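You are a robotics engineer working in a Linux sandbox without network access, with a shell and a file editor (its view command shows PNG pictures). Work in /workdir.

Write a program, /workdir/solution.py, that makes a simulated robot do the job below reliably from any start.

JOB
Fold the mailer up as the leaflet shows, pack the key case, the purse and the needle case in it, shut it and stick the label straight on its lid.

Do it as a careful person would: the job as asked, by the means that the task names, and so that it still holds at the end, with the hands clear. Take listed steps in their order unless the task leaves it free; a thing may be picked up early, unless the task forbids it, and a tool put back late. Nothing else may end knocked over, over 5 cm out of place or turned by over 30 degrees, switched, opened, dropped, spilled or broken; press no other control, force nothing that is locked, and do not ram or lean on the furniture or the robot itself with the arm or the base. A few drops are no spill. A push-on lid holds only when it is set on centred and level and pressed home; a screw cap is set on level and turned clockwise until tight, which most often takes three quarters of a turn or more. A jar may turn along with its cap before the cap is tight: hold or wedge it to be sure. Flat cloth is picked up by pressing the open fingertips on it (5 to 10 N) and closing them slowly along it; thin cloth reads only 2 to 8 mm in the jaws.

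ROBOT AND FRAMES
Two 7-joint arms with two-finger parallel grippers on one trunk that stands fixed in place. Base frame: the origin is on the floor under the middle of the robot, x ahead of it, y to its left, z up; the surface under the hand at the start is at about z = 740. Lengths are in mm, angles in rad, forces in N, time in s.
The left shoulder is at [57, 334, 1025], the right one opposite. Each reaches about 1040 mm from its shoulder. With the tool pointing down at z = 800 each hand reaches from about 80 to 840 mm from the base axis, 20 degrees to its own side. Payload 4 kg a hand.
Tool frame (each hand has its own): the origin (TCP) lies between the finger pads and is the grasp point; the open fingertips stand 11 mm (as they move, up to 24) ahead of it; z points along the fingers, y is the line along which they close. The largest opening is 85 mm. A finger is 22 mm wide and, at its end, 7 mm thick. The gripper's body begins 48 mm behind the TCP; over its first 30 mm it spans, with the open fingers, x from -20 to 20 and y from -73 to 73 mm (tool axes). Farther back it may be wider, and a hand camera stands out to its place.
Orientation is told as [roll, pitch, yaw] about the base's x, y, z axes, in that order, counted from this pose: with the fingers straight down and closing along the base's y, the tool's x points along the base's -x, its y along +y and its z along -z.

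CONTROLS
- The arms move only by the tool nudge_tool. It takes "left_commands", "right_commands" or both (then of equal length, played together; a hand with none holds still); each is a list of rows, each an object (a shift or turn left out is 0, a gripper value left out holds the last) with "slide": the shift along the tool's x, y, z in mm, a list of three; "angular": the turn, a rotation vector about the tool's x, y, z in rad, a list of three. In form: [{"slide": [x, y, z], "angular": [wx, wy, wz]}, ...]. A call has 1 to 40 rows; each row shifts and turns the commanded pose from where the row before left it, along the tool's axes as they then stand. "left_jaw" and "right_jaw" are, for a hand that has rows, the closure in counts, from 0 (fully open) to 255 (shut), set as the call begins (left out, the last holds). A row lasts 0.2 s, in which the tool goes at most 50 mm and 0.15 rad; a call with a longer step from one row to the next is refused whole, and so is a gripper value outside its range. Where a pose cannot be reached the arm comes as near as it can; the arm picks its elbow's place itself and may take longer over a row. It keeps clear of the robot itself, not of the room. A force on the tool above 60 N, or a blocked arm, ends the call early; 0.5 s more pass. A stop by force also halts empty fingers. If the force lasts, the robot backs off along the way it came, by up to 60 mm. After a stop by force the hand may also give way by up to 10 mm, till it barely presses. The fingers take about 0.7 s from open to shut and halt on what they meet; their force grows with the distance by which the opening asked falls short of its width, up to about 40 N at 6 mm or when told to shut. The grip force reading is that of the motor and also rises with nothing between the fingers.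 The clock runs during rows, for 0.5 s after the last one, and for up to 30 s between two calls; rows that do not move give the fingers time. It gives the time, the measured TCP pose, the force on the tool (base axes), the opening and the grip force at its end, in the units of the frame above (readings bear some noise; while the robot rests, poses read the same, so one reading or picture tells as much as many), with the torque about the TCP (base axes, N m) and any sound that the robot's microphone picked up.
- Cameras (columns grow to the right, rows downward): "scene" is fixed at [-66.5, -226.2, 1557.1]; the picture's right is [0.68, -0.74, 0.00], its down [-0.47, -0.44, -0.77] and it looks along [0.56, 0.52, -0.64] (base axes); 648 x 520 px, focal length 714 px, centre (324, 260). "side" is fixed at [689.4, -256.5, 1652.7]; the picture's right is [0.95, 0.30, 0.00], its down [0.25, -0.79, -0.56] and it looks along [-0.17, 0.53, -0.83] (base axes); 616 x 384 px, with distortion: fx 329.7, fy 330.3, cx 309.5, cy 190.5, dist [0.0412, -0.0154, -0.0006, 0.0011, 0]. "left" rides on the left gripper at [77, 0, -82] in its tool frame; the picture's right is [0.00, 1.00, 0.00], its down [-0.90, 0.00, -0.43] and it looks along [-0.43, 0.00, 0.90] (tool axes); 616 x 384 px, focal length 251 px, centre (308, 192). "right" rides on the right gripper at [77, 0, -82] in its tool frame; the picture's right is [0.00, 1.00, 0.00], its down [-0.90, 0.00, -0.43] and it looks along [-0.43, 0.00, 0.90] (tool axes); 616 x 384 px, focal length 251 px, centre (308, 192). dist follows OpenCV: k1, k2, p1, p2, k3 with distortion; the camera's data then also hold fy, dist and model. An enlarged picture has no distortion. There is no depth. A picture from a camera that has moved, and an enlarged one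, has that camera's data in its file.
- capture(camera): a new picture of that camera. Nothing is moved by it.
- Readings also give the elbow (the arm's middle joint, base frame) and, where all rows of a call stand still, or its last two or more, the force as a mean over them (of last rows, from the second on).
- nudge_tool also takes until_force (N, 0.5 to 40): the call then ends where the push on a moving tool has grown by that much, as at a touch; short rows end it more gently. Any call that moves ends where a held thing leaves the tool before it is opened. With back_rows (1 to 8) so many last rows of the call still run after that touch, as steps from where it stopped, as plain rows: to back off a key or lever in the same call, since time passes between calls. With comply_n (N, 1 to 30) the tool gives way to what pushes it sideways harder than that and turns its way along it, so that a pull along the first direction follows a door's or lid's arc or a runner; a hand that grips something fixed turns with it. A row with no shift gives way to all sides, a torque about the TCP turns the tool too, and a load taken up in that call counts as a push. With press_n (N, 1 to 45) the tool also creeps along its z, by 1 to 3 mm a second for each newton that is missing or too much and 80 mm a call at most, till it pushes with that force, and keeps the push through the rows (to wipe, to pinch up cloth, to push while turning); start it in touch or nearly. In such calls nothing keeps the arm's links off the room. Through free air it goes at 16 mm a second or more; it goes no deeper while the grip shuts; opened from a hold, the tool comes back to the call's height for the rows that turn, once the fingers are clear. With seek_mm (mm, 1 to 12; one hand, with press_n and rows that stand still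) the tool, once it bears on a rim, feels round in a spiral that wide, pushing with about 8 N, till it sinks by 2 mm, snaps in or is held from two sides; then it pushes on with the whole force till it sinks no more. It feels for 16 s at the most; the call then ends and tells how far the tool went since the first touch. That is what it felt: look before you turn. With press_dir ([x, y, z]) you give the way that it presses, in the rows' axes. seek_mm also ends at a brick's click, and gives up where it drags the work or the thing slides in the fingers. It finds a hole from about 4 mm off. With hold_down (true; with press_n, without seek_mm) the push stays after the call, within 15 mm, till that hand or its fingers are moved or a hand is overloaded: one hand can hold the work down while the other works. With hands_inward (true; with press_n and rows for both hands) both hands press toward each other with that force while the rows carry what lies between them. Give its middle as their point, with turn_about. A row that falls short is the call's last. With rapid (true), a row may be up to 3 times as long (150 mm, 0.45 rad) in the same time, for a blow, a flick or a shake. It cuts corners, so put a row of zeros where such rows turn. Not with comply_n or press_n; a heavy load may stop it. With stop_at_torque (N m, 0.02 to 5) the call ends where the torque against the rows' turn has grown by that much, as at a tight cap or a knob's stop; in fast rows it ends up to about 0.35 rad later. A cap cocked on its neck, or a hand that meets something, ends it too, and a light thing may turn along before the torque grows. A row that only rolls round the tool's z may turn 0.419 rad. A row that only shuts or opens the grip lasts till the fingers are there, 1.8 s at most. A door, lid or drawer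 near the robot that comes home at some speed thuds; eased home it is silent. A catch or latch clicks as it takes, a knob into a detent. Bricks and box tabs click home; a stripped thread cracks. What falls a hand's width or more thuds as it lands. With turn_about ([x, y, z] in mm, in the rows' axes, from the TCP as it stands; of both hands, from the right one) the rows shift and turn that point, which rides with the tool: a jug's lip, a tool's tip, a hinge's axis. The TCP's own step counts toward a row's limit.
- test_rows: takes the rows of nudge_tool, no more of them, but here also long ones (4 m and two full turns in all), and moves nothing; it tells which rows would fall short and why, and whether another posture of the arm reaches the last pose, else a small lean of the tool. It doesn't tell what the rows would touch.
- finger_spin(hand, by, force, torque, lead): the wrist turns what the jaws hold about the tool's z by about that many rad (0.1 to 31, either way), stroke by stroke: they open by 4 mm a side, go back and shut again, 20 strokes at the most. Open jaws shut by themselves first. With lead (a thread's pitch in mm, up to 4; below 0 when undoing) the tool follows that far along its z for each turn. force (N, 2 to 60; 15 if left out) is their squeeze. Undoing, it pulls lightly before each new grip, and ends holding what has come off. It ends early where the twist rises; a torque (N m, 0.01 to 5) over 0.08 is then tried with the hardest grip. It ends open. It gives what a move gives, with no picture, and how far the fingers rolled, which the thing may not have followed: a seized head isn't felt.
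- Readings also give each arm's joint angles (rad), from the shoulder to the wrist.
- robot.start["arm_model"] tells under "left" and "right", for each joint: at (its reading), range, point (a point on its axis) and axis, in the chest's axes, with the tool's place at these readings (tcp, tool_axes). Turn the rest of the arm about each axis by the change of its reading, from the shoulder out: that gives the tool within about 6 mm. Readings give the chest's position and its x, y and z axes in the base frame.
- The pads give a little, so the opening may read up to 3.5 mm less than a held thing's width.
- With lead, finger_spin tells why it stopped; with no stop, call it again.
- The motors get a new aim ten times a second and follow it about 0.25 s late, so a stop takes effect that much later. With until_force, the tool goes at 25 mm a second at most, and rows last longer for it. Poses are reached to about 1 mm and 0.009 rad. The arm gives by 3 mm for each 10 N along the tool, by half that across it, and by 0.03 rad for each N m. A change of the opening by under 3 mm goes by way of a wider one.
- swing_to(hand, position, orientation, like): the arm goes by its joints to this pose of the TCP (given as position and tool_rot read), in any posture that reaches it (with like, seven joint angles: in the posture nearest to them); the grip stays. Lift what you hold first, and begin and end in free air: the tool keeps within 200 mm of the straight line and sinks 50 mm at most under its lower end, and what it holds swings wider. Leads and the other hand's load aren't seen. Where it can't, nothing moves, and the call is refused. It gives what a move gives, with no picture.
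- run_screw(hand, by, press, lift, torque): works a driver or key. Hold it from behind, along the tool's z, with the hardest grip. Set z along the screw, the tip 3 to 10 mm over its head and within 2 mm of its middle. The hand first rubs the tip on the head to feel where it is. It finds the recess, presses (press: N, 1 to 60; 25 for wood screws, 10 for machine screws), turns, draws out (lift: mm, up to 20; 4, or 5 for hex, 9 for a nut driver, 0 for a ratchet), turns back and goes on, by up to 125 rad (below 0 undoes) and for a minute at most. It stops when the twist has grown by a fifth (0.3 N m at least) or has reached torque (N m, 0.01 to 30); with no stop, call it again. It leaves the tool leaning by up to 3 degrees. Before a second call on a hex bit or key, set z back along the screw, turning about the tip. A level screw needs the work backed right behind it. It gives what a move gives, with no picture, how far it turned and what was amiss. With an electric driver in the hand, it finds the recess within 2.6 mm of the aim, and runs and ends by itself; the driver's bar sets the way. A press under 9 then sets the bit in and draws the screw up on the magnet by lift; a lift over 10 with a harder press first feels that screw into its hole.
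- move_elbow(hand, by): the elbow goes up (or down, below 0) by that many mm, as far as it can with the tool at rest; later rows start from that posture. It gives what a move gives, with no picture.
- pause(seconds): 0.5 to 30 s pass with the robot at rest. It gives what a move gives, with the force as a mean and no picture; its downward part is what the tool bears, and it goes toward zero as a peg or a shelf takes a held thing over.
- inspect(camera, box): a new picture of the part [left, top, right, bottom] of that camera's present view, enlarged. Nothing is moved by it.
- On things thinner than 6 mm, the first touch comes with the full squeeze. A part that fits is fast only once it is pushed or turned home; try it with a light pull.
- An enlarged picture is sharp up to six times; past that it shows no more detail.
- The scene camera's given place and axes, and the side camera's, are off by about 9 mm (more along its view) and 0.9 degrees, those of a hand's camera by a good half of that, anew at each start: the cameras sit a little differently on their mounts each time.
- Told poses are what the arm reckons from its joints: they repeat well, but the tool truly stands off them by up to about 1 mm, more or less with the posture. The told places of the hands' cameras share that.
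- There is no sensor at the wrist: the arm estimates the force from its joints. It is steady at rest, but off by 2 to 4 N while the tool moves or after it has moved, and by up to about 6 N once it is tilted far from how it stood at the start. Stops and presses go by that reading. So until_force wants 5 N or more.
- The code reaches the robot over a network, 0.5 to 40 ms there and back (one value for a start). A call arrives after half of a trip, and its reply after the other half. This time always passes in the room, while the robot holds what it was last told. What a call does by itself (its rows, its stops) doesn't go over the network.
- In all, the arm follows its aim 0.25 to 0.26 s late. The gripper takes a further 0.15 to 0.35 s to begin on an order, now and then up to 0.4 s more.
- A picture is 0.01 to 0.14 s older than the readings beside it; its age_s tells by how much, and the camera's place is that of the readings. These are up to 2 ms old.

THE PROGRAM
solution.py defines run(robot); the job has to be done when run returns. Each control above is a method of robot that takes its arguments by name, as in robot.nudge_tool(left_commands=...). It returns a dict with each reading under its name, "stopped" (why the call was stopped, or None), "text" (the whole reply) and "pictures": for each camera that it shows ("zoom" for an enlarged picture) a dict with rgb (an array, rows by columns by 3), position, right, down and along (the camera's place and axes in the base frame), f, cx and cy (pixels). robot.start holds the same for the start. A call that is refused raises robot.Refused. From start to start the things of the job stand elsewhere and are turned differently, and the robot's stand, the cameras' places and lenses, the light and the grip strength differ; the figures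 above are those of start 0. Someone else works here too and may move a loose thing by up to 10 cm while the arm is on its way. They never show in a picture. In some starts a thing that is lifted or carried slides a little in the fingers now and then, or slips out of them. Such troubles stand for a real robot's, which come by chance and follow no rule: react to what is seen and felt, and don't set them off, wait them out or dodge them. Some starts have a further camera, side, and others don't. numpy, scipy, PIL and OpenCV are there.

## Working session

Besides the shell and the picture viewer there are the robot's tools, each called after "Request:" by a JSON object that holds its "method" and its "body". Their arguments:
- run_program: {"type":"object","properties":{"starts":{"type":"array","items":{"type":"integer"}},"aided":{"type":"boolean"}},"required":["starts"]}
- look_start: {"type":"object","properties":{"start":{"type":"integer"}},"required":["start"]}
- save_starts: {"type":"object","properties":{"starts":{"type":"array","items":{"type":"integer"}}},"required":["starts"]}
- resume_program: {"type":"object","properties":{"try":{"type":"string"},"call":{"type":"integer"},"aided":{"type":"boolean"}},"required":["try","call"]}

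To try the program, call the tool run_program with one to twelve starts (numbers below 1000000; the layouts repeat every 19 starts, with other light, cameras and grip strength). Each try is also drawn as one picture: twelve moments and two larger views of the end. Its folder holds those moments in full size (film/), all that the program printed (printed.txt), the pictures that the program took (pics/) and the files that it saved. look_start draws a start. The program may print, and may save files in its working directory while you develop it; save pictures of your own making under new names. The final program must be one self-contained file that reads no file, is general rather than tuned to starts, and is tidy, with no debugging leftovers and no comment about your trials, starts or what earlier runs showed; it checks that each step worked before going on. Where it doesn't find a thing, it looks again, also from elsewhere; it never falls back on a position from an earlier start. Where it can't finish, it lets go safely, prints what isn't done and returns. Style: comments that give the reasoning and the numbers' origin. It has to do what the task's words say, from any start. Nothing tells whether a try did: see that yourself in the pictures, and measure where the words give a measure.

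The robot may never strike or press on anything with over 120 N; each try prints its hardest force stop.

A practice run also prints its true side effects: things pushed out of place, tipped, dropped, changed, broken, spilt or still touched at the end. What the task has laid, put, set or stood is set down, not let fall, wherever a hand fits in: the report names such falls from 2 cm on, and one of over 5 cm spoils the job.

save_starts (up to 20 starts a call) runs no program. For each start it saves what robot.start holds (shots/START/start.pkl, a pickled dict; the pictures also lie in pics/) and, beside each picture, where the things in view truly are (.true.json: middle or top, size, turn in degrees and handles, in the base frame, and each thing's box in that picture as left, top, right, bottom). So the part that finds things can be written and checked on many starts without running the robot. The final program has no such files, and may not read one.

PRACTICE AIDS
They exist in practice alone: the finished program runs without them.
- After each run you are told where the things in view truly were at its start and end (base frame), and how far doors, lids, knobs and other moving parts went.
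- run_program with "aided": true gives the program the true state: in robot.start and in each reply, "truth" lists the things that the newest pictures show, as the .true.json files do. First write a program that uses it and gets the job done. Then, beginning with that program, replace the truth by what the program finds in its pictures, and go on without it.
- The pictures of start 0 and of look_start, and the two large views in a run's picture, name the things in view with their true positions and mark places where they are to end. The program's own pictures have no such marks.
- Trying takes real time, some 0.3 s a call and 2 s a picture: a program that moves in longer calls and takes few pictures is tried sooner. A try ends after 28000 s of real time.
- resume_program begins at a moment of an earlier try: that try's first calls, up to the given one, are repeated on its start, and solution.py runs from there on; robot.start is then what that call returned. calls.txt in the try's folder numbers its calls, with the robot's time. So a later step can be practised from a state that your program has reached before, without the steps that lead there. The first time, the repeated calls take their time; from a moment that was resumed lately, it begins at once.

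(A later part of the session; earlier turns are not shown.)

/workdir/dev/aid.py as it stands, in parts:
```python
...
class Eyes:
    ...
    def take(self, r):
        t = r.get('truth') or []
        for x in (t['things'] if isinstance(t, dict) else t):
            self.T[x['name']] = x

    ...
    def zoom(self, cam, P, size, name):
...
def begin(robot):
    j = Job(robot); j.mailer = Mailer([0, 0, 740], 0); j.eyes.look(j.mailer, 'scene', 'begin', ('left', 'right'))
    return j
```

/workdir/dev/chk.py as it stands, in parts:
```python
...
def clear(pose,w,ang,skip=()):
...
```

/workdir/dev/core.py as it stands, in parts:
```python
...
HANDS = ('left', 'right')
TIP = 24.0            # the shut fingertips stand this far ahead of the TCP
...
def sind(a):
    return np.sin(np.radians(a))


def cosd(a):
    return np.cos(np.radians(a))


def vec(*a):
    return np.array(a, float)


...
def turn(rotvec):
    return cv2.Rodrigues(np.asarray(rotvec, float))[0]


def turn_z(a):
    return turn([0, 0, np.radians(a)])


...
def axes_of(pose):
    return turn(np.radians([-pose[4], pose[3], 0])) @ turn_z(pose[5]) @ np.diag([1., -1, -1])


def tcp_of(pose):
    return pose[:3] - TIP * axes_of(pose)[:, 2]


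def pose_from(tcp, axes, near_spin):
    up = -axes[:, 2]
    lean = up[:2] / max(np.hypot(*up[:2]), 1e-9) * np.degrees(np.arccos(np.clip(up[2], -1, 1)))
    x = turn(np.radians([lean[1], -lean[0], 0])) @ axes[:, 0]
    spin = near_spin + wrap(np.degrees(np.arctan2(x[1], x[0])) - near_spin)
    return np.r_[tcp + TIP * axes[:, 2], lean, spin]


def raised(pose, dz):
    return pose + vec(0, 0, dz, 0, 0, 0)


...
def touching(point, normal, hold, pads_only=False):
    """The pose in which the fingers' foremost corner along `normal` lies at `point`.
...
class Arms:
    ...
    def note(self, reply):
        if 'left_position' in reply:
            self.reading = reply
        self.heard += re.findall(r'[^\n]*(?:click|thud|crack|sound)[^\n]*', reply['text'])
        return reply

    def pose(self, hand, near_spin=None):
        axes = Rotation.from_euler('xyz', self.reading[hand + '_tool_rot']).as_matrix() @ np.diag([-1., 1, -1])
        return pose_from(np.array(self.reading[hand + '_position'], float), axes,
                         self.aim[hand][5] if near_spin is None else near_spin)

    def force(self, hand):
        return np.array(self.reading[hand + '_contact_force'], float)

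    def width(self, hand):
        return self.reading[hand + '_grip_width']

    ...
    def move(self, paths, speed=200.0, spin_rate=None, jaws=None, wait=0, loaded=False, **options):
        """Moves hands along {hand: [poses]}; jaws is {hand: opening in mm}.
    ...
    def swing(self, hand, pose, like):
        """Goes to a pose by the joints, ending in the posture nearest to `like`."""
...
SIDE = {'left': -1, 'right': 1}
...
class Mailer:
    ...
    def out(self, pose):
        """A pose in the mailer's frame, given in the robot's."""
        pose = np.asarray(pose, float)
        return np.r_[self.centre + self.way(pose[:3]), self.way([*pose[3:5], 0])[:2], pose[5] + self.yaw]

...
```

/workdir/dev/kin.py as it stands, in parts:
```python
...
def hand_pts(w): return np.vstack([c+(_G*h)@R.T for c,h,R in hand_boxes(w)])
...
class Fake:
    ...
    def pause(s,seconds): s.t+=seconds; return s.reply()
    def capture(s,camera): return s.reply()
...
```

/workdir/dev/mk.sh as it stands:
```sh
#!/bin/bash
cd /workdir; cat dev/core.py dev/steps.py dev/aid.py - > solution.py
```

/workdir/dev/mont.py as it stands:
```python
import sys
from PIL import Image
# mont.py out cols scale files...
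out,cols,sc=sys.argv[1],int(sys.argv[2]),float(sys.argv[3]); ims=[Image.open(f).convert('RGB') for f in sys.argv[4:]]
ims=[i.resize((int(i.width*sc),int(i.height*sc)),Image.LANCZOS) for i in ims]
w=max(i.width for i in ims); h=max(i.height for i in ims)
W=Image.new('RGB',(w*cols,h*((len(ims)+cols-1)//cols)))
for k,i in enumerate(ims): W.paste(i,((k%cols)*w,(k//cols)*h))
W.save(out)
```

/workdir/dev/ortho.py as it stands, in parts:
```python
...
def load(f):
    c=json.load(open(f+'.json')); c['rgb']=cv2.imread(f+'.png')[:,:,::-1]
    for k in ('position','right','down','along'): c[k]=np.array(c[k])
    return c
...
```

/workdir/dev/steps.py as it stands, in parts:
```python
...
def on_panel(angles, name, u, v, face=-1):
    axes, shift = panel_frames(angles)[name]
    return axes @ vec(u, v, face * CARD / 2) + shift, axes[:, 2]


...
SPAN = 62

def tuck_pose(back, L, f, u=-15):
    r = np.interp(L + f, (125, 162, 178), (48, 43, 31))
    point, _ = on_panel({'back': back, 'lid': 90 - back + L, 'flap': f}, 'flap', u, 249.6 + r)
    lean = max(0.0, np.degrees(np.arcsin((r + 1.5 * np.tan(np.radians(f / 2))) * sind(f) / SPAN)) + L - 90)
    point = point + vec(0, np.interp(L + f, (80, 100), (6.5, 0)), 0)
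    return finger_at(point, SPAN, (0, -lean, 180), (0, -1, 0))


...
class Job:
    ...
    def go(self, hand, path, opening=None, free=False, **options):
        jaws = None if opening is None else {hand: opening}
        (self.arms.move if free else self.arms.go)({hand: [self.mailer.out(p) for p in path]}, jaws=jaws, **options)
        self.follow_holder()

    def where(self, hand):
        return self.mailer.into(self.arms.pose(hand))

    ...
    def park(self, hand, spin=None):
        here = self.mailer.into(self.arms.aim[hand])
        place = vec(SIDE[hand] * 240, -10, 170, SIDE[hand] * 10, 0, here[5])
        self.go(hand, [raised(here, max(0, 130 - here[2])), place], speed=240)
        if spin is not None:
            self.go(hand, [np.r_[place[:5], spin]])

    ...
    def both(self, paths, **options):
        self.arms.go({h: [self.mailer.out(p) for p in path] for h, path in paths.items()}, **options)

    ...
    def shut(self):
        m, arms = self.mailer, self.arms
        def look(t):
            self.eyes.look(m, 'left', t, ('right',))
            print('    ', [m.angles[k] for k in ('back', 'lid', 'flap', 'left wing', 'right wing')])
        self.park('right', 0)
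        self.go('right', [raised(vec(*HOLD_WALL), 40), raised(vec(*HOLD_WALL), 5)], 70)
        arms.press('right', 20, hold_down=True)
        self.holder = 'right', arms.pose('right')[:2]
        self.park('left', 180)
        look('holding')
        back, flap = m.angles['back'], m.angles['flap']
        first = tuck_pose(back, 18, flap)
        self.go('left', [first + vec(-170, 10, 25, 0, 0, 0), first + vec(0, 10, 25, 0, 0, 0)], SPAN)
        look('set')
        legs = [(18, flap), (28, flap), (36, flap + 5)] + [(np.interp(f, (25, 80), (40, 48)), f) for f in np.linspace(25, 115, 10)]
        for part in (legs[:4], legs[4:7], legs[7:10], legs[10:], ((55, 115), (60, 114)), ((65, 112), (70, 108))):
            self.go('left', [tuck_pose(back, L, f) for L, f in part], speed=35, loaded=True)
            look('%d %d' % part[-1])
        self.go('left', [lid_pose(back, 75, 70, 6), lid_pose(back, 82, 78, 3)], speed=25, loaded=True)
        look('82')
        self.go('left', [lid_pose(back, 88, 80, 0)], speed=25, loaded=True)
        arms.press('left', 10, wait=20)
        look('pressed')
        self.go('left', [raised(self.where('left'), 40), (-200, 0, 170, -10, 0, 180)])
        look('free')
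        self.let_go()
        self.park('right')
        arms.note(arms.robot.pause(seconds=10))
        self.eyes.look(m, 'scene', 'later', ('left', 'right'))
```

```bash
cd /workdir && python - <<'EOF'
s=open('dev/steps.py').read()
s=s.replace('''def tuck_pose(''','''def flap_pose(back, L, f, by_edge, u=-10):
    angles = {'back': back, 'lid': 90 - back + L, 'flap': f}
    hold = (0, -np.interp(L + f, (125, 165), (35, 18)), 90)
    if by_edge:
        return np.r_[on_panel(angles, 'flap', u, 311.5, 0)[0] + 1.5 * axes_of(np.r_[0, 0, 0, hold])[:, 2], hold]
    return touching(*on_panel(angles, 'flap', u, 249.6 + 51), hold, True)


def tuck_pose(''')
a=s.index("        self.park('left', 180)\n        look('holding')"); b=s.index("            self.go('left', [tuck_pose(back, L, f) for L, f in part]")
s=s[:a]+'''        look('holding')
        back, flap = m.angles['back'], m.angles['flap']
        lid = m.angles['lid'] + back - 90
        legs = [(np.interp(f, (flap, 45, 115), (lid, 48, 52)), f) for f in np.linspace(flap, 115, 12)]
        path = [flap_pose(back, L, f, L + f < 125) for L, f in legs]
        off = path[0] + np.r_[-25 * axes_of(path[0])[:, 2], 0, 0, 0]
        self.go('left', [off + vec(-120, 0, 10, 0, 0, 0), off], 0)
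        for part in (path[:4], path[4:8], path[8:]):
            self.go('left', part, speed=40, loaded=True)
            look('crease')
        arms.note(arms.robot.pause(seconds=6))
        self.go('left', [flap_pose(back, 50, f, False) for f in (100, 85, 70, 55, 40)], speed=60, loaded=True)
        first = tuck_pose(back, 22, 60)
        self.go('left', [np.r_[-15, -70, 215, 0, -15, 90], raised(first, 40)], SPAN)
        look('set')
        legs = [(22, 60), (32, 60), (42, 62), (47, 70)] + [(49, f) for f in (80, 90, 100, 108, 115)]
        for part in (legs[:4], legs[4:6], legs[6:], ((55, 115), (60, 114)), ((65, 112), (70, 108))):
'''+s[b:]
open('dev/steps.py','w').write(s)
EOF
dev/mk.sh <<'EOF'
def run(robot):
    j=begin(robot); m=j.mailer; arms=j.arms
    m.angles['back']=88
    arms.aim['right']=arms.pose('right',0); arms.aim['left']=arms.pose('left',0)
    at={h:j.where(h) for h in HANDS}
    j.both({h:[p+vec(SIDE[h]*110,0,0,0,0,0), p+vec(SIDE[h]*170,0,110,0,0,0)] for h,p in at.items()},speed=150)
    arms.swing('left',m.out(vec(-240,-10,220,-10,0,90)),[-0.3,0.8,0,1.1,0,1.25,0.3])
    j.shut()
EOF
```

```text
(no output)
```

Request:
{"method": "resume_program", "body": {"try": "041_start12", "call": 384, "aided": true}}

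```text
start 12: the program ran to its end; ended at 759 s after 60 calls; force stops 0; side effects: none; picture: runs/049_start12/film.png
truly, at the start (base frame, mm): mailer middle [516.0, 251.0, 741.0], turned -89.0 degrees; key case middle [454.0, 633.0, 748.0], turned 70.0 degrees; mailer inside top [520.0, 251.0, 743.0], turned -89.0 degrees; purse middle [682.0, 603.0, 749.0], turned 159.0 degrees; needle case middle [645.0, 478.0, 748.0], turned 106.0 degrees; label middle [651.0, 0.0, 815.0], turned -75.0 degrees; mailer right front ear middle [425.0, 126.0, 741.0], turned to -0.0 degrees (shut 90.0, open 0.0); mailer left inner wall middle [511.0, 459.0, 741.0], turned to 0.0 degrees (shut 90.0, open 0.0); mailer right wall top middle [521.0, 80.0, 741.0], turned to 0.0 degrees (shut 90.0, open 0.0); mailer right inner wall middle [521.0, 43.0, 741.0], turned to 0.0 degrees (shut 90.0, open 0.0); mailer right outer wall middle [520.0, 118.0, 741.0], turned to 0.0 degrees (shut 90.0, open 0.0); mailer left wall top middle [512.0, 421.0, 741.0], turned to 0.0 degrees (shut 90.0, open 0.0); mailer front wall middle [421.0, 248.0, 741.0], turned to 0.0 degrees (shut 90.0, open 0.0); mailer left outer wall middle [513.0, 384.0, 741.0], turned to 0.0 degrees (shut 90.0, open 0.0); mailer left front ear middle [419.0, 371.0, 741.0], turned to -0.0 degrees (shut 90.0, open 0.0); mailer left back ear middle [608.0, 375.0, 741.0], turned to 0.0 degrees (shut 90.0, open 0.0)
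truly, at the end (base frame, mm): mailer middle [602.0, 267.0, 741.0], turned -91.0 degrees; key case middle [599.0, 266.0, 751.0], turned -1.0 degrees; purse middle [600.0, 268.0, 769.0], turned 179.0 degrees; needle case middle [604.0, 266.0, 786.0], turned 179.0 degrees; label middle [650.0, 0.0, 815.0], turned -75.0 degrees; mailer left wall top middle [604.0, 362.0, 810.0], turned to 92.4 degrees (shut 90.0, open 0.0); mailer left outer wall middle [604.0, 365.0, 776.0], turned to 89.6 degrees (shut 90.0, open 0.0); mailer left lid wing middle [605.0, 355.0, 782.0], turned to 88.1 degrees (shut 90.0, open 0.0); label feeder middle [686.0, 9.0, 777.0], turned -75.0 degrees; mailer left inner wall middle [604.0, 359.0, 776.0], turned to 87.9 degrees (shut 90.0, open 0.0); mailer right wall top middle [600.0, 172.0, 810.0], turned to 92.6 degrees (shut 90.0, open 0.0); mailer right outer wall middle [600.0, 168.0, 776.0], turned to 89.6 degrees (shut 90.0, open 0.0); mailer right lid wing middle [601.0, 179.0, 782.0], turned to 88.1 degrees (shut 90.0, open 0.0); mailer right inner wall middle [600.0, 175.0, 776.0], turned to 87.8 degrees (shut 90.0, open 0.0); leather gusset middle [643.0, -153.0, 805.0], turned -90.0 degrees; mailer lid middle [603.0, 267.0, 808.0], turned to 91.1 degrees (shut 90.0, open 0.0)
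truly, parts that move: mailer right front ear turns from 90 (shut) to 0 (open) degrees: -0 at the start, -0 to 90 on the way, 90 at the end; mailer left inner wall turns from 90 (shut) to 0 (open) degrees: 0 at the start, 0 to 87.9 on the way, 87.9 at the end; mailer right wall top turns from 90 (shut) to 0 (open) degrees: 0 at the start, 0 to 92.8 on the way, 92.6 at the end; mailer right inner wall turns from 90 (shut) to 0 (open) degrees: 0 at the start, 0 to 87.8 on the way, 87.8 at the end; mailer right outer wall turns from 90 (shut) to 0 (open) degrees: 0 at the start, 0 to 90.4 on the way, 89.6 at the end; mailer left wall top turns from 90 (shut) to 0 (open) degrees: 0 at the start, 0 to 93.5 on the way, 92.4 at the end; mailer front wall turns from 90 (shut) to 0 (open) degrees: 0 at the start, 0 to 88.1 on the way, 88 at the end; mailer left outer wall turns from 90 (shut) to 0 (open) degrees: 0 at the start, 0 to 89.6 on the way, 89.6 at the end
begin       t675 c[603 265] y-92 p [-81 -44 108] F [1 1 2] lo=90 lt=94 li=86 lfe=90 lw=87 ro=90 rt=93 ri=87 rfe=90 rw=87
holding     t693 c[603 265] y-92 p [-240  -10  220] F [-1  3  1] front=88 back=89 lid=36 flap=9 rw=88
     [88.8, 35.7, 9.2, 86.8, 88.2]
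crease      t700 c[603 265] y-92 p [-10 -83 160] F [0 2 4] lid=44 flap=45
     [88.6, 44.1, 45.3, 88.1, 88.9]
crease      t702 c[603 265] y-92 p [-10 -77 114] F [ 1 -2  3] lid=48 flap=81 lw=88
     [88.6, 48.5, 80.9, 88.2, 89.0]
crease      t705 c[603 265] y-92 p [-10 -56  91] F [2 1 2] lid=51 flap=114
     [88.6, 51.4, 114.0, 88.3, 89.0]
set         t719 c[603 266] y-92 p [-15   9 223] F [1 1 3] lid=37 flap=67
     [88.6, 37.3, 66.9, 87.1, 88.4]
47 70       t724 c[603 266] y-92 p [-16 -36 127] F [2 2 3] lid=48 flap=70
     [88.6, 48.5, 70.2, 88.2, 89.0]
49 90       t726 c[603 266] y-92 p [-16 -27 113] F [2 1 4] lid=51 flap=89
     [88.6, 50.7, 88.6, 88.2, 89.0]
49 115      t728 c[604 266] y-92 p [-16 -10 103] F [1 0 3] flap=113
     [88.6, 49.9, 112.9, 88.2, 89.0]
60 114      t729 c[604 266] y-92 p [-16 -12  94] F [2 2 8] lid=55
     [88.6, 55.4, 113.7, 88.4, 89.0]
70 108      t730 c[604 266] y-92 p [-16 -17  82] F [-2  6  5] lid=65
     [88.6, 64.9, 112.6, 88.6, 89.1]
   STOP stopped in row 5 (left hand): the held thing left the tool; the commanded pose is now the measured one []
82          t733 c[602 267] y-91 p [-15 -41  77] F [0 3 4] lid=79 flap=98
     [88.6, 78.6, 98.5, 88.9, 89.0]
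pressed     t739 c[602 267] y-91 p [-15 -45  62] F [ 0  3 10] lid=91 flap=88 ri=88
     [88.6, 91.1, 88.5, 88.1, 88.2]
free        t742 c[602 267] y-91 p [-199   -1  163] F [-1  3  0] back=91
     [91.1, 91.1, 88.5, 88.1, 88.2]
   STOP stopped in row 4 (right hand): the held thing left the tool; the commanded pose is now the measured one []
later       t758 c[602 267] y-91 p [-199   -1  163] F [0 3 0] li=88
```

```bash
cd /workdir; ls runs/049_start12 | tail -14; python dev/mont.py tmp/m.png 2 1 runs/049_start12/v*70_108_left.png runs/049_start12/v*later_scene.png runs/049_start12/v*later_left.png runs/049_start12/v*later_right.png; python dev/mont.py tmp/m2.png 2 1 runs/002_start2/feeder.png runs/002_start2/grip.png; tail -3 runs/049_start12/calls.txt; python -c "
import json,glob
for f in glob.glob('shots/12/pics/*scene*.true.json'):
    for t in json.load(open(f))['things']:
        if 'label' in t['name'] or t['name'] in('mailer',): print(t)
"
```

```text
v08_49_115_right.png
v09_60_114_left.png
v09_60_114_right.png
v10_70_108_left.png
v10_70_108_right.png
v11_82_left.png
v11_82_right.png
v12_pressed_left.png
v12_pressed_right.png
v13_free_left.png
v13_free_right.png
v14_later_left.png
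v14_later_right.png
v14_later_scene.png
442 758.4 s capture
443 758.6 s capture
444 758.8 s capture
{'name': 'mailer', 'centre': [516.0, 251.0, 741.0], 'size': [196.0, 123.0, 3.0], 'yaw': -89.0, 'tilt': 0, 'foot_top_z': [740.0, 743.0], 'box': [254, 265, 339, 354]}
{'name': 'label', 'centre': [651.0, 0.0, 815.0], 'size': [92.0, 92.0, 0.0], 'yaw': -75.0, 'tilt': 0, 'foot_top_z': [814.0, 816.0], 'box': [333, 383, 417, 455]}
```

View /workdir/tmp/m.png

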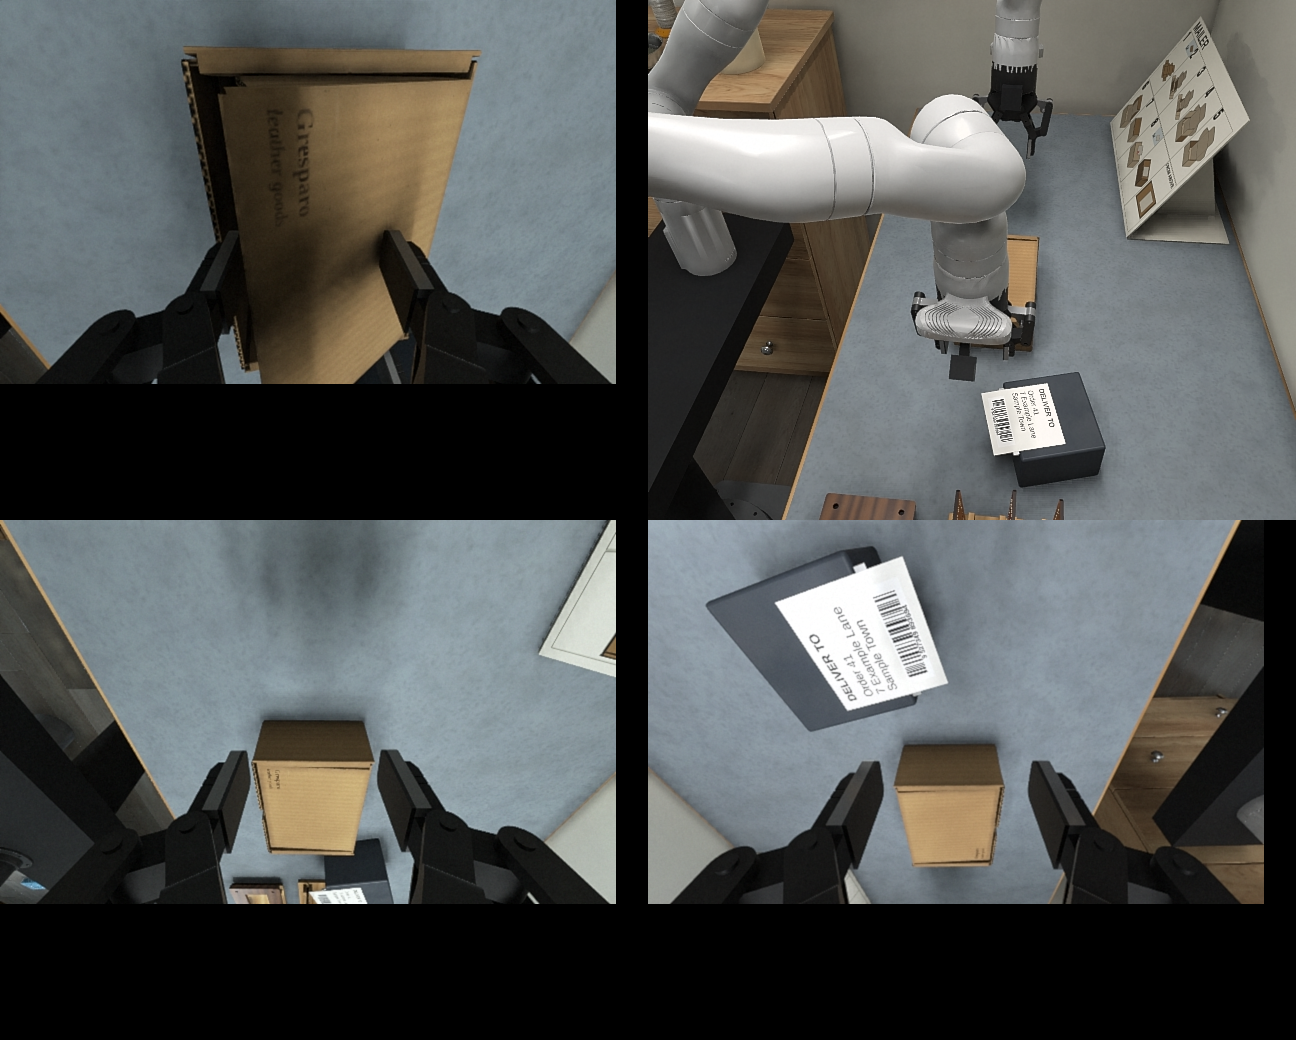

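View /workdir/tmp/m2.png

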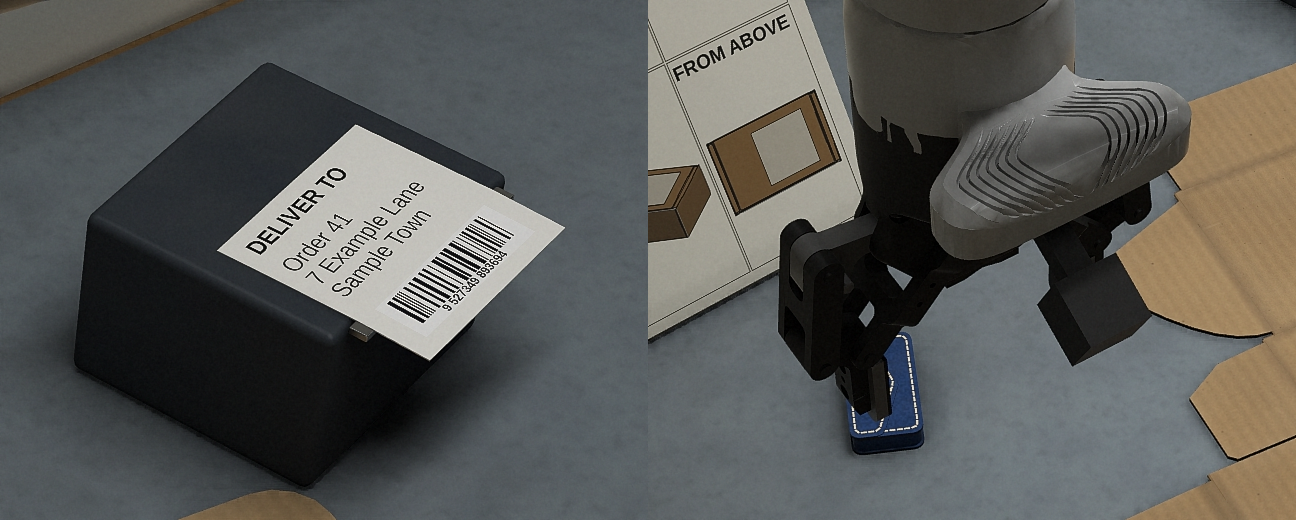

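```bash
cd /workdir && cat > tmp/c8.py <<'EOF'
import sys; sys.path[:0]=['/workdir/dev']
from chk import *
import json,glob
np.set_printoptions(precision=1,suppress=True,linewidth=200)
def truth(n):
    T={}
    for f in glob.glob(f'/workdir/shots/{n}/pics/*.true.json'):
        for t in json.load(open(f))['things']: T[t['name']]=t
    return T
if __name__=='__main__':
  for n in range(19):
    T=truth(n); st=pickle.load(open(f'/workdir/shots/{n}/start.pkl','rb')); L=T['label']; fd=T.get('label feeder')
    c=np.array(L['centre']); yaw=L['yaw']
    head=yaw+90
    out=[]
    for pitch in (20,35):
      for side in (90,-90):
        arm=kin.Arm(st['arm_model']['right'],np.array(st['chest position'])); s=pose_from(*arm.fk(arm.q)[:2],180)
        lean=90-pitch; d=vec(cosd(head),sind(head),0)
        g=np.r_[c-33*d+[0,0,3],-lean*d[:2],head+side]
        mid=np.r_[450,0,950,0,0,head+side]; mid0=np.r_[mid[:5],s[5]]
        pre=raised(g,60); worst=0
        box=np.r_[570,245,830,-lean,0,side]
        for q in list(np.linspace(s,mid0,6))+list(np.linspace(mid0,mid,12))+list(np.linspace(mid,pre,16))+list(np.linspace(pre,g,4))+list(np.linspace(pre,box,10)):
            arm.q,e,a=arm.ik(tcp_of(q),axes_of(q)); worst=max(worst,e+300*a)
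        # obstacles
        P=tcp_of(g)+kin.hand_pts(20)@axes_of(g).T; near=(999,'')
        for k,t in T.items():
            if k.startswith(('mailer','label')) or 'size' not in t: continue
            e=np.abs((P-t['centre'])@turn_z(t.get('yaw',0)))-np.array(t['size'])/2
            near=min(near,(round(np.linalg.norm(np.maximum(e,0),axis=1).min()),k))
        out.append('p%d s%d err%.0f %s'%(pitch,side,worst,near))
    print(n,c[:2],yaw,' | '.join(out))
EOF
python tmp/c8.py; python - <<'EOF'
import sys; sys.path[:0]=['/workdir/tmp','/workdir/dev']
from c8 import *
names={}
for n in range(19):
    for k,t in truth(n).items():
        if not k.startswith(('mailer','label')): names.setdefault(k,[]).append((n,t['centre'][:2],t.get('size')))
for k,v in names.items(): print(k,len(v),v[0], 'ymax',max(x[1][1] for x in v))
EOF
```

```text
0 [679. -31.] -53.0 p20 s90 err0 (477, 'purse') | p20 s-90 err0 (477, 'purse') | p35 s90 err0 (475, 'purse') | p35 s-90 err0 (475, 'purse')
1 [719.  -3.] -98.0 p20 s90 err0 (280, 'purse') | p20 s-90 err0 (320, 'purse') | p35 s90 err0 (295, 'purse') | p35 s-90 err0 (333, 'purse')
2 [777.  87.] -72.0 p20 s90 err0 (83, 'pocket wall') | p20 s-90 err0 (61, 'leather gusset') | p35 s90 err0 (105, 'leather gusset') | p35 s-90 err0 (71, 'leather gusset')
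3 [575.   5.] -78.0 p20 s90 err0 (54, 'leather gusset') | p20 s-90 err0 (27, 'leather gusset') | p35 s90 err0 (55, 'leather gusset') | p35 s-90 err0 (27, 'leather gusset')
4 [727. -20.] -127.0 p20 s90 err0 (197, 'top frame') | p20 s-90 err0 (168, 'top frame') | p35 s90 err0 (206, 'top frame') | p35 s-90 err0 (179, 'top frame')
5 [587.  20.] -124.0 p20 s90 err0 (145, 'leather gusset') | p20 s-90 err0 (145, 'leather gusset') | p35 s90 err0 (143, 'leather gusset') | p35 s-90 err0 (142, 'pocket wall')
6 [733. -69.] -87.0 p20 s90 err0 (421, 'key case') | p20 s-90 err0 (460, 'key case') | p35 s90 err0 (428, 'key case') | p35 s-90 err0 (465, 'key case')
7 [583.  -4.] -73.0 p20 s90 err0 (49, 'top frame') | p20 s-90 err0 (49, 'top frame') | p35 s90 err0 (68, 'top frame') | p35 s-90 err0 (68, 'top frame')
8 [668.  40.] -59.0 p20 s90 err0 (21, 'leather gusset') | p20 s-90 err0 (6, 'leather gusset') | p35 s90 err0 (40, 'leather gusset') | p35 s-90 err0 (15, 'leather gusset')
9 [695. -71.] -91.0 p20 s90 err0 (78, 'top frame') | p20 s-90 err0 (67, 'top frame') | p35 s90 err0 (91, 'top frame') | p35 s-90 err0 (91, 'top frame')
10 [672. -25.] -119.0 p20 s90 err0 (159, 'leather gusset') | p20 s-90 err0 (131, 'leather gusset') | p35 s90 err0 (154, 'leather gusset') | p35 s-90 err0 (125, 'leather gusset')
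11 [641.  -2.] -107.0 p20 s90 err0 (110, 'leather gusset') | p20 s-90 err0 (86, 'leather gusset') | p35 s90 err0 (105, 'leather gusset') | p35 s-90 err0 (79, 'leather gusset')
12 [651.   0.] -75.0 p20 s90 err0 (423, 'needle case') | p20 s-90 err0 (442, 'needle case') | p35 s90 err0 (423, 'needle case') | p35 s-90 err0 (441, 'needle case')
13 [788. -24.] -117.0 p20 s90 err0 (325, 'purse') | p20 s-90 err0 (328, 'purse') | p35 s90 err0 (347, 'purse') | p35 s-90 err0 (368, 'purse')
14 [602. -50.] -90.0 p20 s90 err0 (382, 'key case') | p20 s-90 err0 (420, 'key case') | p35 s90 err0 (394, 'key case') | p35 s-90 err0 (433, 'key case')
15 [757.  -6.] -103.0 p20 s90 err0 (324, 'needle case') | p20 s-90 err0 (360, 'needle case') | p35 s90 err0 (332, 'needle case') | p35 s-90 err0 (366, 'needle case')
16 [769.  -1.] -91.0 p20 s90 err0 (378, 'purse') | p20 s-90 err0 (410, 'purse') | p35 s90 err0 (382, 'purse') | p35 s-90 err0 (413, 'purse')
17 [606.  61.] -65.0 p20 s90 err0 (16, 'pocket wall') | p20 s-90 err0 (0, 'pocket wall') | p35 s90 err0 (31, 'pocket wall') | p35 s-90 err0 (16, 'leather gusset')
18 [641.  30.] -69.0 p20 s90 err0 (3, 'pocket wall') | p20 s-90 err0 (0, 'pocket wall') | p35 s90 err0 (9, 'pocket wall') | p35 s-90 err0 (13, 'pocket wall')
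key case 19 (0, [347.0, 651.0], [95.0, 48.0, 17.0]) ymax 752.0
purse 19 (0, [629.0, 473.0], [76.0, 52.0, 18.0]) ymax 734.0
needle case 19 (0, [630.0, 591.0], [70.0, 40.0, 16.0]) ymax 751.0
top frame 6 (2, [415.0, -205.0], [208.0, 116.0, 8.0]) ymax -155.0
pocket wall 5 (2, [534.0, -205.0], [162.0, 7.0, 110.0]) ymax -155.0
leather gusset 9 (2, [593.0, -153.0], [70.0, 4.0, 110.0]) ymax -103.0
lid 2 (4, [30.0, 650.0], [112.0, 112.0, 44.0]) ymax 650.0
button tin 2 (4, [30.0, 650.0], [106.0, 106.0, 135.0]) ymax 650.0
frame rest 1 (18, [415.0, -155.0], [150.0, 125.0, 17.0]) ymax -155.0
```

```bash
cd /workdir && cat > tmp/lab.py <<'EOF'
def label_grip(centre, yaw, pitch, askew, depth=11, rise=3):
    frame = turn_z(yaw) @ turn([np.radians(-pitch), 0, 0]) @ turn_z(-askew)
    axes = frame @ np.array([[-1., 0, 0], [0, 0, 1], [0, 1, 0]]).T
    tip = np.asarray(centre) + turn_z(yaw) @ vec(0, -46 + depth, rise)
    return pose_from(tip - TIP * axes[:, 2], axes, 90)

def run(robot):
    j=begin(robot); m=j.mailer; arms=j.arms; E=j.eyes
    arms.aim={h:arms.pose(h,180) for h in HANDS}
    t=E.T['label']; c=np.array(t['centre']); yaw=t['yaw']
    askew=max(0,yaw+90-15)*2.5
    g=label_grip(c,yaw,25,askew); print(g,askew)
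    back=lambda p,d: p-np.r_[d*axes_of(p)[:,2],0,0,0]
    def look(tag):
        for cam in HANDS:
            r=robot.capture(camera=cam); E.take(r); Image.fromarray(r['pictures'][cam]['rgb']).save('w%02d_%s_%s.png'%(E.n,tag,cam))
        E.zoom('scene',arms.pose('right')[:3]+vec(30,0,0),260,'w%02d_%s_z'%(E.n,tag)); E.n+=1
        t=E.T['label']; print(tag,arms.pose('right')[:3],'w',arms.width('right'),'F',arms.force('right'),{k:v for k,v in t.items() if k not in('name','box')},*arms.heard); arms.heard.clear()
    arms.go({'left':[np.r_[c[0]-20,c[1]+230,850,0,25,-90+0*yaw] if 0 else np.r_[c[0]-40,c[1]+150,880,0,20,180]]})
    arms.go({'left':[np.r_[arms.aim['left'][:5],90]]})
    arms.go({'right':[np.r_[arms.aim['right'][:5],g[5]]]})
    arms.go({'right':[raised(back(g,50),60),back(g,30)]},jaws={'right':30})
    look('near')
    arms.go({'right':[g]},speed=40); look('astride')
    arms.go({'right':[g]},jaws={'right':0},wait=5); look('pinched')
    for k,(dv,dz) in enumerate(((0,8),(2,20),(5,35),(5,55),(0,80))):
        print(arms.move({'right':[g+np.r_[turn_z(yaw)@vec(0,dv,dz),0,0,0]]},speed=20,loaded=True)); look('up%d'%dz)
    arms.note(robot.pause(seconds=2)); look('rest')
EOF
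sed -i 's/\[\[-1., 0, 0\], \[0, 0, 1\], \[0, 1, 0\]\]/[[-1., 0, 0], [0, 0, 1], [0, 1, 0]]/' tmp/lab.py; python - <<'EOF'
import sys; sys.path[:0]=['/workdir/dev']
from core import *
exec(open('/workdir/tmp/lab.py').read())
g=label_grip(vec(651,0,815),-75,25,0); print(g, np.linalg.det(np.array([[-1., 0, 0], [0, 0, 1], [0, 1, 0]])), axes_of(g).round(2))
EOF
dev/mk.sh < tmp/lab.py
```

```text
[617.19259608  -9.05866658 818.         -62.78517871 -16.82323793
 105.        ] 1.0 [[-0.26  0.41  0.88]
 [ 0.97  0.11  0.23]
 [-0.    0.91 -0.42]]
```

Request:
{"method": "run_program", "body": {"starts": [12,18], "aided": true}}

```text
start 12: the program ran to its end; ended at 30 s after 43 calls; force stops 0; side effects: or label feed tipped; or label is still touched; picture: runs/050_start12/film.png
truly, at the start (base frame, mm): mailer middle [516.0, 251.0, 741.0], turned -89.0 degrees; key case middle [454.0, 633.0, 748.0], turned 70.0 degrees; mailer inside top [520.0, 251.0, 743.0], turned -89.0 degrees; purse middle [682.0, 603.0, 749.0], turned 159.0 degrees; needle case middle [645.0, 478.0, 748.0], turned 106.0 degrees; label middle [651.0, 0.0, 815.0], turned -75.0 degrees; mailer right front ear middle [425.0, 126.0, 741.0], turned to -0.0 degrees (shut 90.0, open 0.0); mailer left inner wall middle [511.0, 459.0, 741.0], turned to 0.0 degrees (shut 90.0, open 0.0); mailer right wall top middle [521.0, 80.0, 741.0], turned to 0.0 degrees (shut 90.0, open 0.0); mailer right inner wall middle [521.0, 43.0, 741.0], turned to 0.0 degrees (shut 90.0, open 0.0); mailer right outer wall middle [520.0, 118.0, 741.0], turned to 0.0 degrees (shut 90.0, open 0.0); mailer left wall top middle [512.0, 421.0, 741.0], turned to 0.0 degrees (shut 90.0, open 0.0);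 mailer front wall middle [421.0, 248.0, 741.0], turned to 0.0 degrees (shut 90.0, open 0.0); mailer left outer wall middle [513.0, 384.0, 741.0], turned to 0.0 degrees (shut 90.0, open 0.0); mailer left front ear middle [419.0, 371.0, 741.0], turned to -0.0 degrees (shut 90.0, open 0.0); mailer left back ear middle [608.0, 375.0, 741.0], turned to 0.0 degrees (shut 90.0, open 0.0)
truly, at the end (base frame, mm): mailer middle [516.0, 251.0, 741.0], turned -89.0 degrees; key case middle [454.0, 633.0, 748.0], turned 70.0 degrees; mailer inside top [520.0, 251.0, 743.0], turned -89.0 degrees; purse middle [682.0, 603.0, 749.0], turned 159.0 degrees; needle case middle [645.0, 478.0, 748.0], turned 106.0 degrees; label middle [637.0, -5.0, 861.0], turned -76.0 degrees; label feeder middle [635.0, -5.0, 809.0], turned -76.0 degrees; mailer right back ear middle [614.0, 130.0, 741.0], turned to 0.0 degrees (shut 90.0, open 0.0); leather gusset middle [643.0, -153.0, 805.0], turned -90.0 degrees; mailer right inner wall middle [521.0, 43.0, 741.0], turned to 0.0 degrees (shut 90.0, open 0.0); mailer back wall middle [612.0, 253.0, 741.0], turned to -0.0 degrees (shut 90.0, open 0.0); mailer right lid wing middle [710.0, 143.0, 741.0], turned to 0.0 degrees (shut 90.0, open 0.0); mailer right outer wall middle [520.0, 118.0, 741.0], turned to 0.0 degrees (shut 90.0, open 0.0); mailer right wall top middle [521.0, 80.0, 741.0], turned to 0.0 degrees (shut 90.0, open 0.0); mailer lid middle [707.0, 255.0, 741.0], turned to -0.0 degrees (shut 90.0, open 0.0); pocket wall middle [584.0, -205.0, 805.0], turned -90.0 degrees
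truly, parts that move: mailer right front ear turns from 90 (shut) to 0 (open) degrees: -0 at the start, -0 to -0 on the way, -0 at the end; mailer left inner wall turns from 90 (shut) to 0 (open) degrees: 0 at the start, 0 to 0 on the way, 0 at the end; mailer right wall top turns from 90 (shut) to 0 (open) degrees: 0 at the start, 0 to 0 on the way, 0 at the end; mailer right inner wall turns from 90 (shut) to 0 (open) degrees: 0 at the start, 0 to 0 on the way, 0 at the end; mailer right outer wall turns from 90 (shut) to 0 (open) degrees: 0 at the start, 0 to 0 on the way, 0 at the end; mailer left wall top turns from 90 (shut) to 0 (open) degrees: 0 at the start, 0 to 0 on the way, 0 at the end; mailer front wall turns from 90 (shut) to 0 (open) degrees: 0 at the start, 0 to 0 on the way, 0 at the end; mailer left outer wall turns from 90 (shut) to 0 (open) degrees: 0 at the start, 0 to 0 on the way, 0 at the end
begin       t0 c[516 251] y-89 p [-331  -32  241] F [0 0 0] 
[617.2  -9.1 818.  -62.8 -16.8 105. ] 0.0
near [591.3 -15.3 830.1] w 29.9 F [-0.5 -0.5 -2.2] {'centre': [651.0, 0.0, 815.0], 'size': [92.0, 92.0, 0.0], 'yaw': -75.0, 'tilt': 0, 'foot_top_z': [814.0, 816.0]}
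astride [617.2  -9.2 818. ] w 29.9 F [-0.4  0.3 -2.3] {'centre': [651.0, 0.0, 815.0], 'size': [92.0, 92.0, 0.0], 'yaw': -75.0, 'tilt': 0, 'foot_top_z': [814.0, 816.0]}
pinched [618.8  -8.7 822.9] w 0.3 F [-0.8 -0.3  3.4] {'centre': [651.0, 0.0, 821.0], 'size': [92.0, 92.0, 0.0], 'yaw': -75.0, 'tilt': 0, 'foot_top_z': [814.0, 828.0]}
None
up8 [618.9  -8.8 823.2] w 0.3 F [ 3.2  0.8 -1.5] {'centre': [651.0, 0.0, 821.0], 'size': [92.0, 92.0, 0.0], 'yaw': -75.0, 'tilt': 0, 'foot_top_z': [814.0, 828.0]}
None
up20 [618.7  -8.9 824.5] w 0.7 F [  6.9   3.6 -14.6] {'centre': [650.0, 0.0, 822.0], 'size': [92.0, 92.0, 0.0], 'yaw': -75.0, 'tilt': 0, 'foot_top_z': [814.0, 830.0]}
None
up35 [620.2  -8.8 837. ] w 0.7 F [  4.8   1.8 -18.6] {'centre': [651.0, 0.0, 832.0], 'size': [92.0, 92.0, 0.0], 'yaw': -76.0, 'tilt': 6, 'foot_top_z': [820.0, 843.0]}
None
up55 [618.5 -10.  858.7] w 1.4 F [  4.3   0.7 -19. ] {'centre': [648.0, -2.0, 846.0], 'size': [92.0, 92.0, 0.0], 'yaw': -76.0, 'tilt': 20, 'foot_top_z': [828.0, 865.0]}
None
up80 [614.7 -10.5 887.3] w 3.1 F [  1.3   0.4 -22.1] {'centre': [637.0, -4.0, 861.0], 'size': [92.0, 92.0, 0.0], 'yaw': -76.0, 'tilt': 46, 'foot_top_z': [828.0, 894.0]}
rest [615.2 -10.9 888. ] w 3.1 F [ -0.2   0.3 -21.1] {'centre': [637.0, -5.0, 861.0], 'size': [92.0, 92.0, 0.0], 'yaw': -76.0, 'tilt': 47, 'foot_top_z': [828.0, 895.0]}

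start 18: the program ran to its end; ended at 31 s after 43 calls; force stops 0; side effects: none; picture: runs/050_start18/film.png
truly, at the start (base frame, mm): mailer middle [487.0, 353.0, 741.0], turned -93.0 degrees; key case middle [362.0, 752.0, 748.0], turned -42.0 degrees; mailer inside top [491.0, 353.0, 743.0], turned -93.0 degrees; purse middle [603.0, 557.0, 749.0], turned 39.0 degrees; needle case middle [481.0, 749.0, 748.0], turned -126.0 degrees; label middle [641.0, 30.0, 815.0], turned -69.0 degrees; mailer left front ear middle [398.0, 480.0, 741.0], turned to -0.0 degrees (shut 90.0, open 0.0); mailer left wall top middle [495.0, 524.0, 741.0], turned to 0.0 degrees (shut 90.0, open 0.0); mailer left outer wall middle [493.0, 486.0, 741.0], turned to 0.0 degrees (shut 90.0, open 0.0); mailer left inner wall middle [497.0, 561.0, 741.0], turned to 0.0 degrees (shut 90.0, open 0.0); mailer front wall middle [391.0, 358.0, 741.0], turned to 0.0 degrees (shut 90.0, open 0.0); top frame middle [415.0, -155.0, 761.0], turned -90.0 degrees; mailer right inner wall middle [476.0, 146.0, 741.0], turned to 0.0 degrees (shut 90.0, open 0.0); pocket wall middle [534.0, -155.0, 805.0], turned -90.0 degrees; frame rest middle [415.0, -155.0, 748.0], turned -90.0 degrees; leather gusset middle [593.0, -103.0, 805.0], turned -90.0 degrees
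truly, at the end (base frame, mm): mailer middle [487.0, 353.0, 741.0], turned -93.0 degrees; key case middle [362.0, 752.0, 748.0], turned -42.0 degrees; mailer inside top [491.0, 353.0, 743.0], turned -93.0 degrees; purse middle [603.0, 557.0, 749.0], turned 39.0 degrees; needle case middle [481.0, 749.0, 748.0], turned -126.0 degrees; label middle [584.0, 7.0, 824.0], turned -64.0 degrees; label feeder middle [614.0, 21.0, 783.0], turned -64.0 degrees; leather gusset middle [593.0, -103.0, 805.0], turned -90.0 degrees; mailer right back ear middle [575.0, 226.0, 741.0], turned to 0.0 degrees (shut 90.0, open 0.0); mailer right lid wing middle [672.0, 231.0, 741.0], turned to 0.0 degrees (shut 90.0, open 0.0); mailer right wall top middle [478.0, 183.0, 741.0], turned to 0.0 degrees (shut 90.0, open 0.0); pocket wall middle [534.0, -155.0, 805.0], turned -90.0 degrees; mailer right outer wall middle [480.0, 221.0, 741.0], turned to 0.0 degrees (shut 90.0, open 0.0); plain wall middle [645.0, -155.0, 805.0], turned -90.0 degrees; mailer right inner wall middle [476.0, 146.0, 741.0], turned to 0.0 degrees (shut 90.0, open 0.0); mailer back wall middle [583.0, 349.0, 741.0], turned to -0.0 degrees (shut 90.0, open 0.0)
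truly, parts that move: mailer left front ear turns from 90 (shut) to 0 (open) degrees: -0 at the start, -0 to -0 on the way, -0 at the end; mailer left wall top turns from 90 (shut) to 0 (open) degrees: 0 at the start, 0 to 0 on the way, 0 at the end; mailer left outer wall turns from 90 (shut) to 0 (open) degrees: 0 at the start, 0 to 0 on the way, 0 at the end; mailer left inner wall turns from 90 (shut) to 0 (open) degrees: 0 at the start, 0 to 0 on the way, 0 at the end; mailer front wall turns from 90 (shut) to 0 (open) degrees: 0 at the start, 0 to 0 on the way, 0 at the end; mailer right inner wall turns from 90 (shut) to 0 (open) degrees: 0 at the start, 0 to 0 on the way, 0 at the end; mailer right back ear turns from 90 (shut) to 0 (open) degrees: 0 at the start, 0 to 0 on the way, 0 at the end; mailer right lid wing turns from 90 (shut) to 0 (open) degrees: 0 at the start, 0 to 0 on the way, 0 at the end
begin       t0 c[487 353] y-93 p [-169 -121  242] F [0 0 0] 
[608.3  17.5 818.  -65.7  -5.2 101.4] 15.0
near [580.8  15.6 831. ] w 30.4 F [ 1.2 -0.9 -0.7] {'centre': [641.0, 30.0, 815.0], 'size': [92.0, 92.0, 0.0], 'yaw': -69.0, 'tilt': 0, 'foot_top_z': [814.0, 816.0]}
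astride [608.9  17.1 818.1] w 30.4 F [ 0.8 -0.9 -1. ] {'centre': [641.0, 30.0, 815.0], 'size': [92.0, 92.0, 0.0], 'yaw': -69.0, 'tilt': 0, 'foot_top_z': [814.0, 816.0]}
pinched [609.8  18.  822.9] w 0.9 F [ 1.3 -2.1  4.8] {'centre': [641.0, 30.0, 821.0], 'size': [92.0, 92.0, 0.0], 'yaw': -69.0, 'tilt': 0, 'foot_top_z': [814.0, 827.0]}
None
up8 [610.1  18.2 823.8] w 0.4 F [ 7.4  2.9 -0.2] {'centre': [641.0, 30.0, 821.0], 'size': [92.0, 92.0, 0.0], 'yaw': -69.0, 'tilt': 0, 'foot_top_z': [814.0, 829.0]}
None
up20 [609.8  17.8 825.8] w 0.9 F [  8.4   1.8 -11.3] {'centre': [640.0, 30.0, 823.0], 'size': [92.0, 92.0, 0.0], 'yaw': -69.0, 'tilt': 0, 'foot_top_z': [814.0, 831.0]}
None
up35 [612.   16.8 836.5] w 3.3 F [  7.3   1.2 -15.2] {'centre': [639.0, 28.0, 830.0], 'size': [92.0, 92.0, 0.0], 'yaw': -68.0, 'tilt': 3, 'foot_top_z': [818.0, 843.0]}
None
up55 [611.4  17.6 855.4] w 4.0 F [  4.9   1.2 -16.7] {'centre': [638.0, 29.0, 843.0], 'size': [92.0, 92.0, 0.0], 'yaw': -68.0, 'tilt': 13, 'foot_top_z': [824.0, 861.0]}
None
up80 [605.6  15.4 882.9] w 5.3 F [  3.6  -0.7 -18.5] {'centre': [628.0, 27.0, 860.0], 'size': [92.0, 92.0, 0.0], 'yaw': -66.0, 'tilt': 30, 'foot_top_z': [830.0, 889.0]}
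rest [607.8  17.3 895.2] w 0.0 F [ 0.8 -1.6  0.5] {'centre': [584.0, 7.0, 824.0], 'size': [92.0, 92.0, 0.0], 'yaw': -64.0, 'tilt': 5, 'foot_top_z': [819.0, 828.0]}
```

```bash
cd /workdir && R=runs/050_start12; python dev/mont.py tmp/m.png 3 0.75 $R/w0*near_right.png $R/w*astride_right.png $R/w*pinched_right.png $R/w*pinched_z.png $R/w*up20_z.png $R/w*up55_z.png $R/w*rest_z.png $R/w*rest_left.png runs/050_start18/w*rest_z.png
```

```text
(no output)
```

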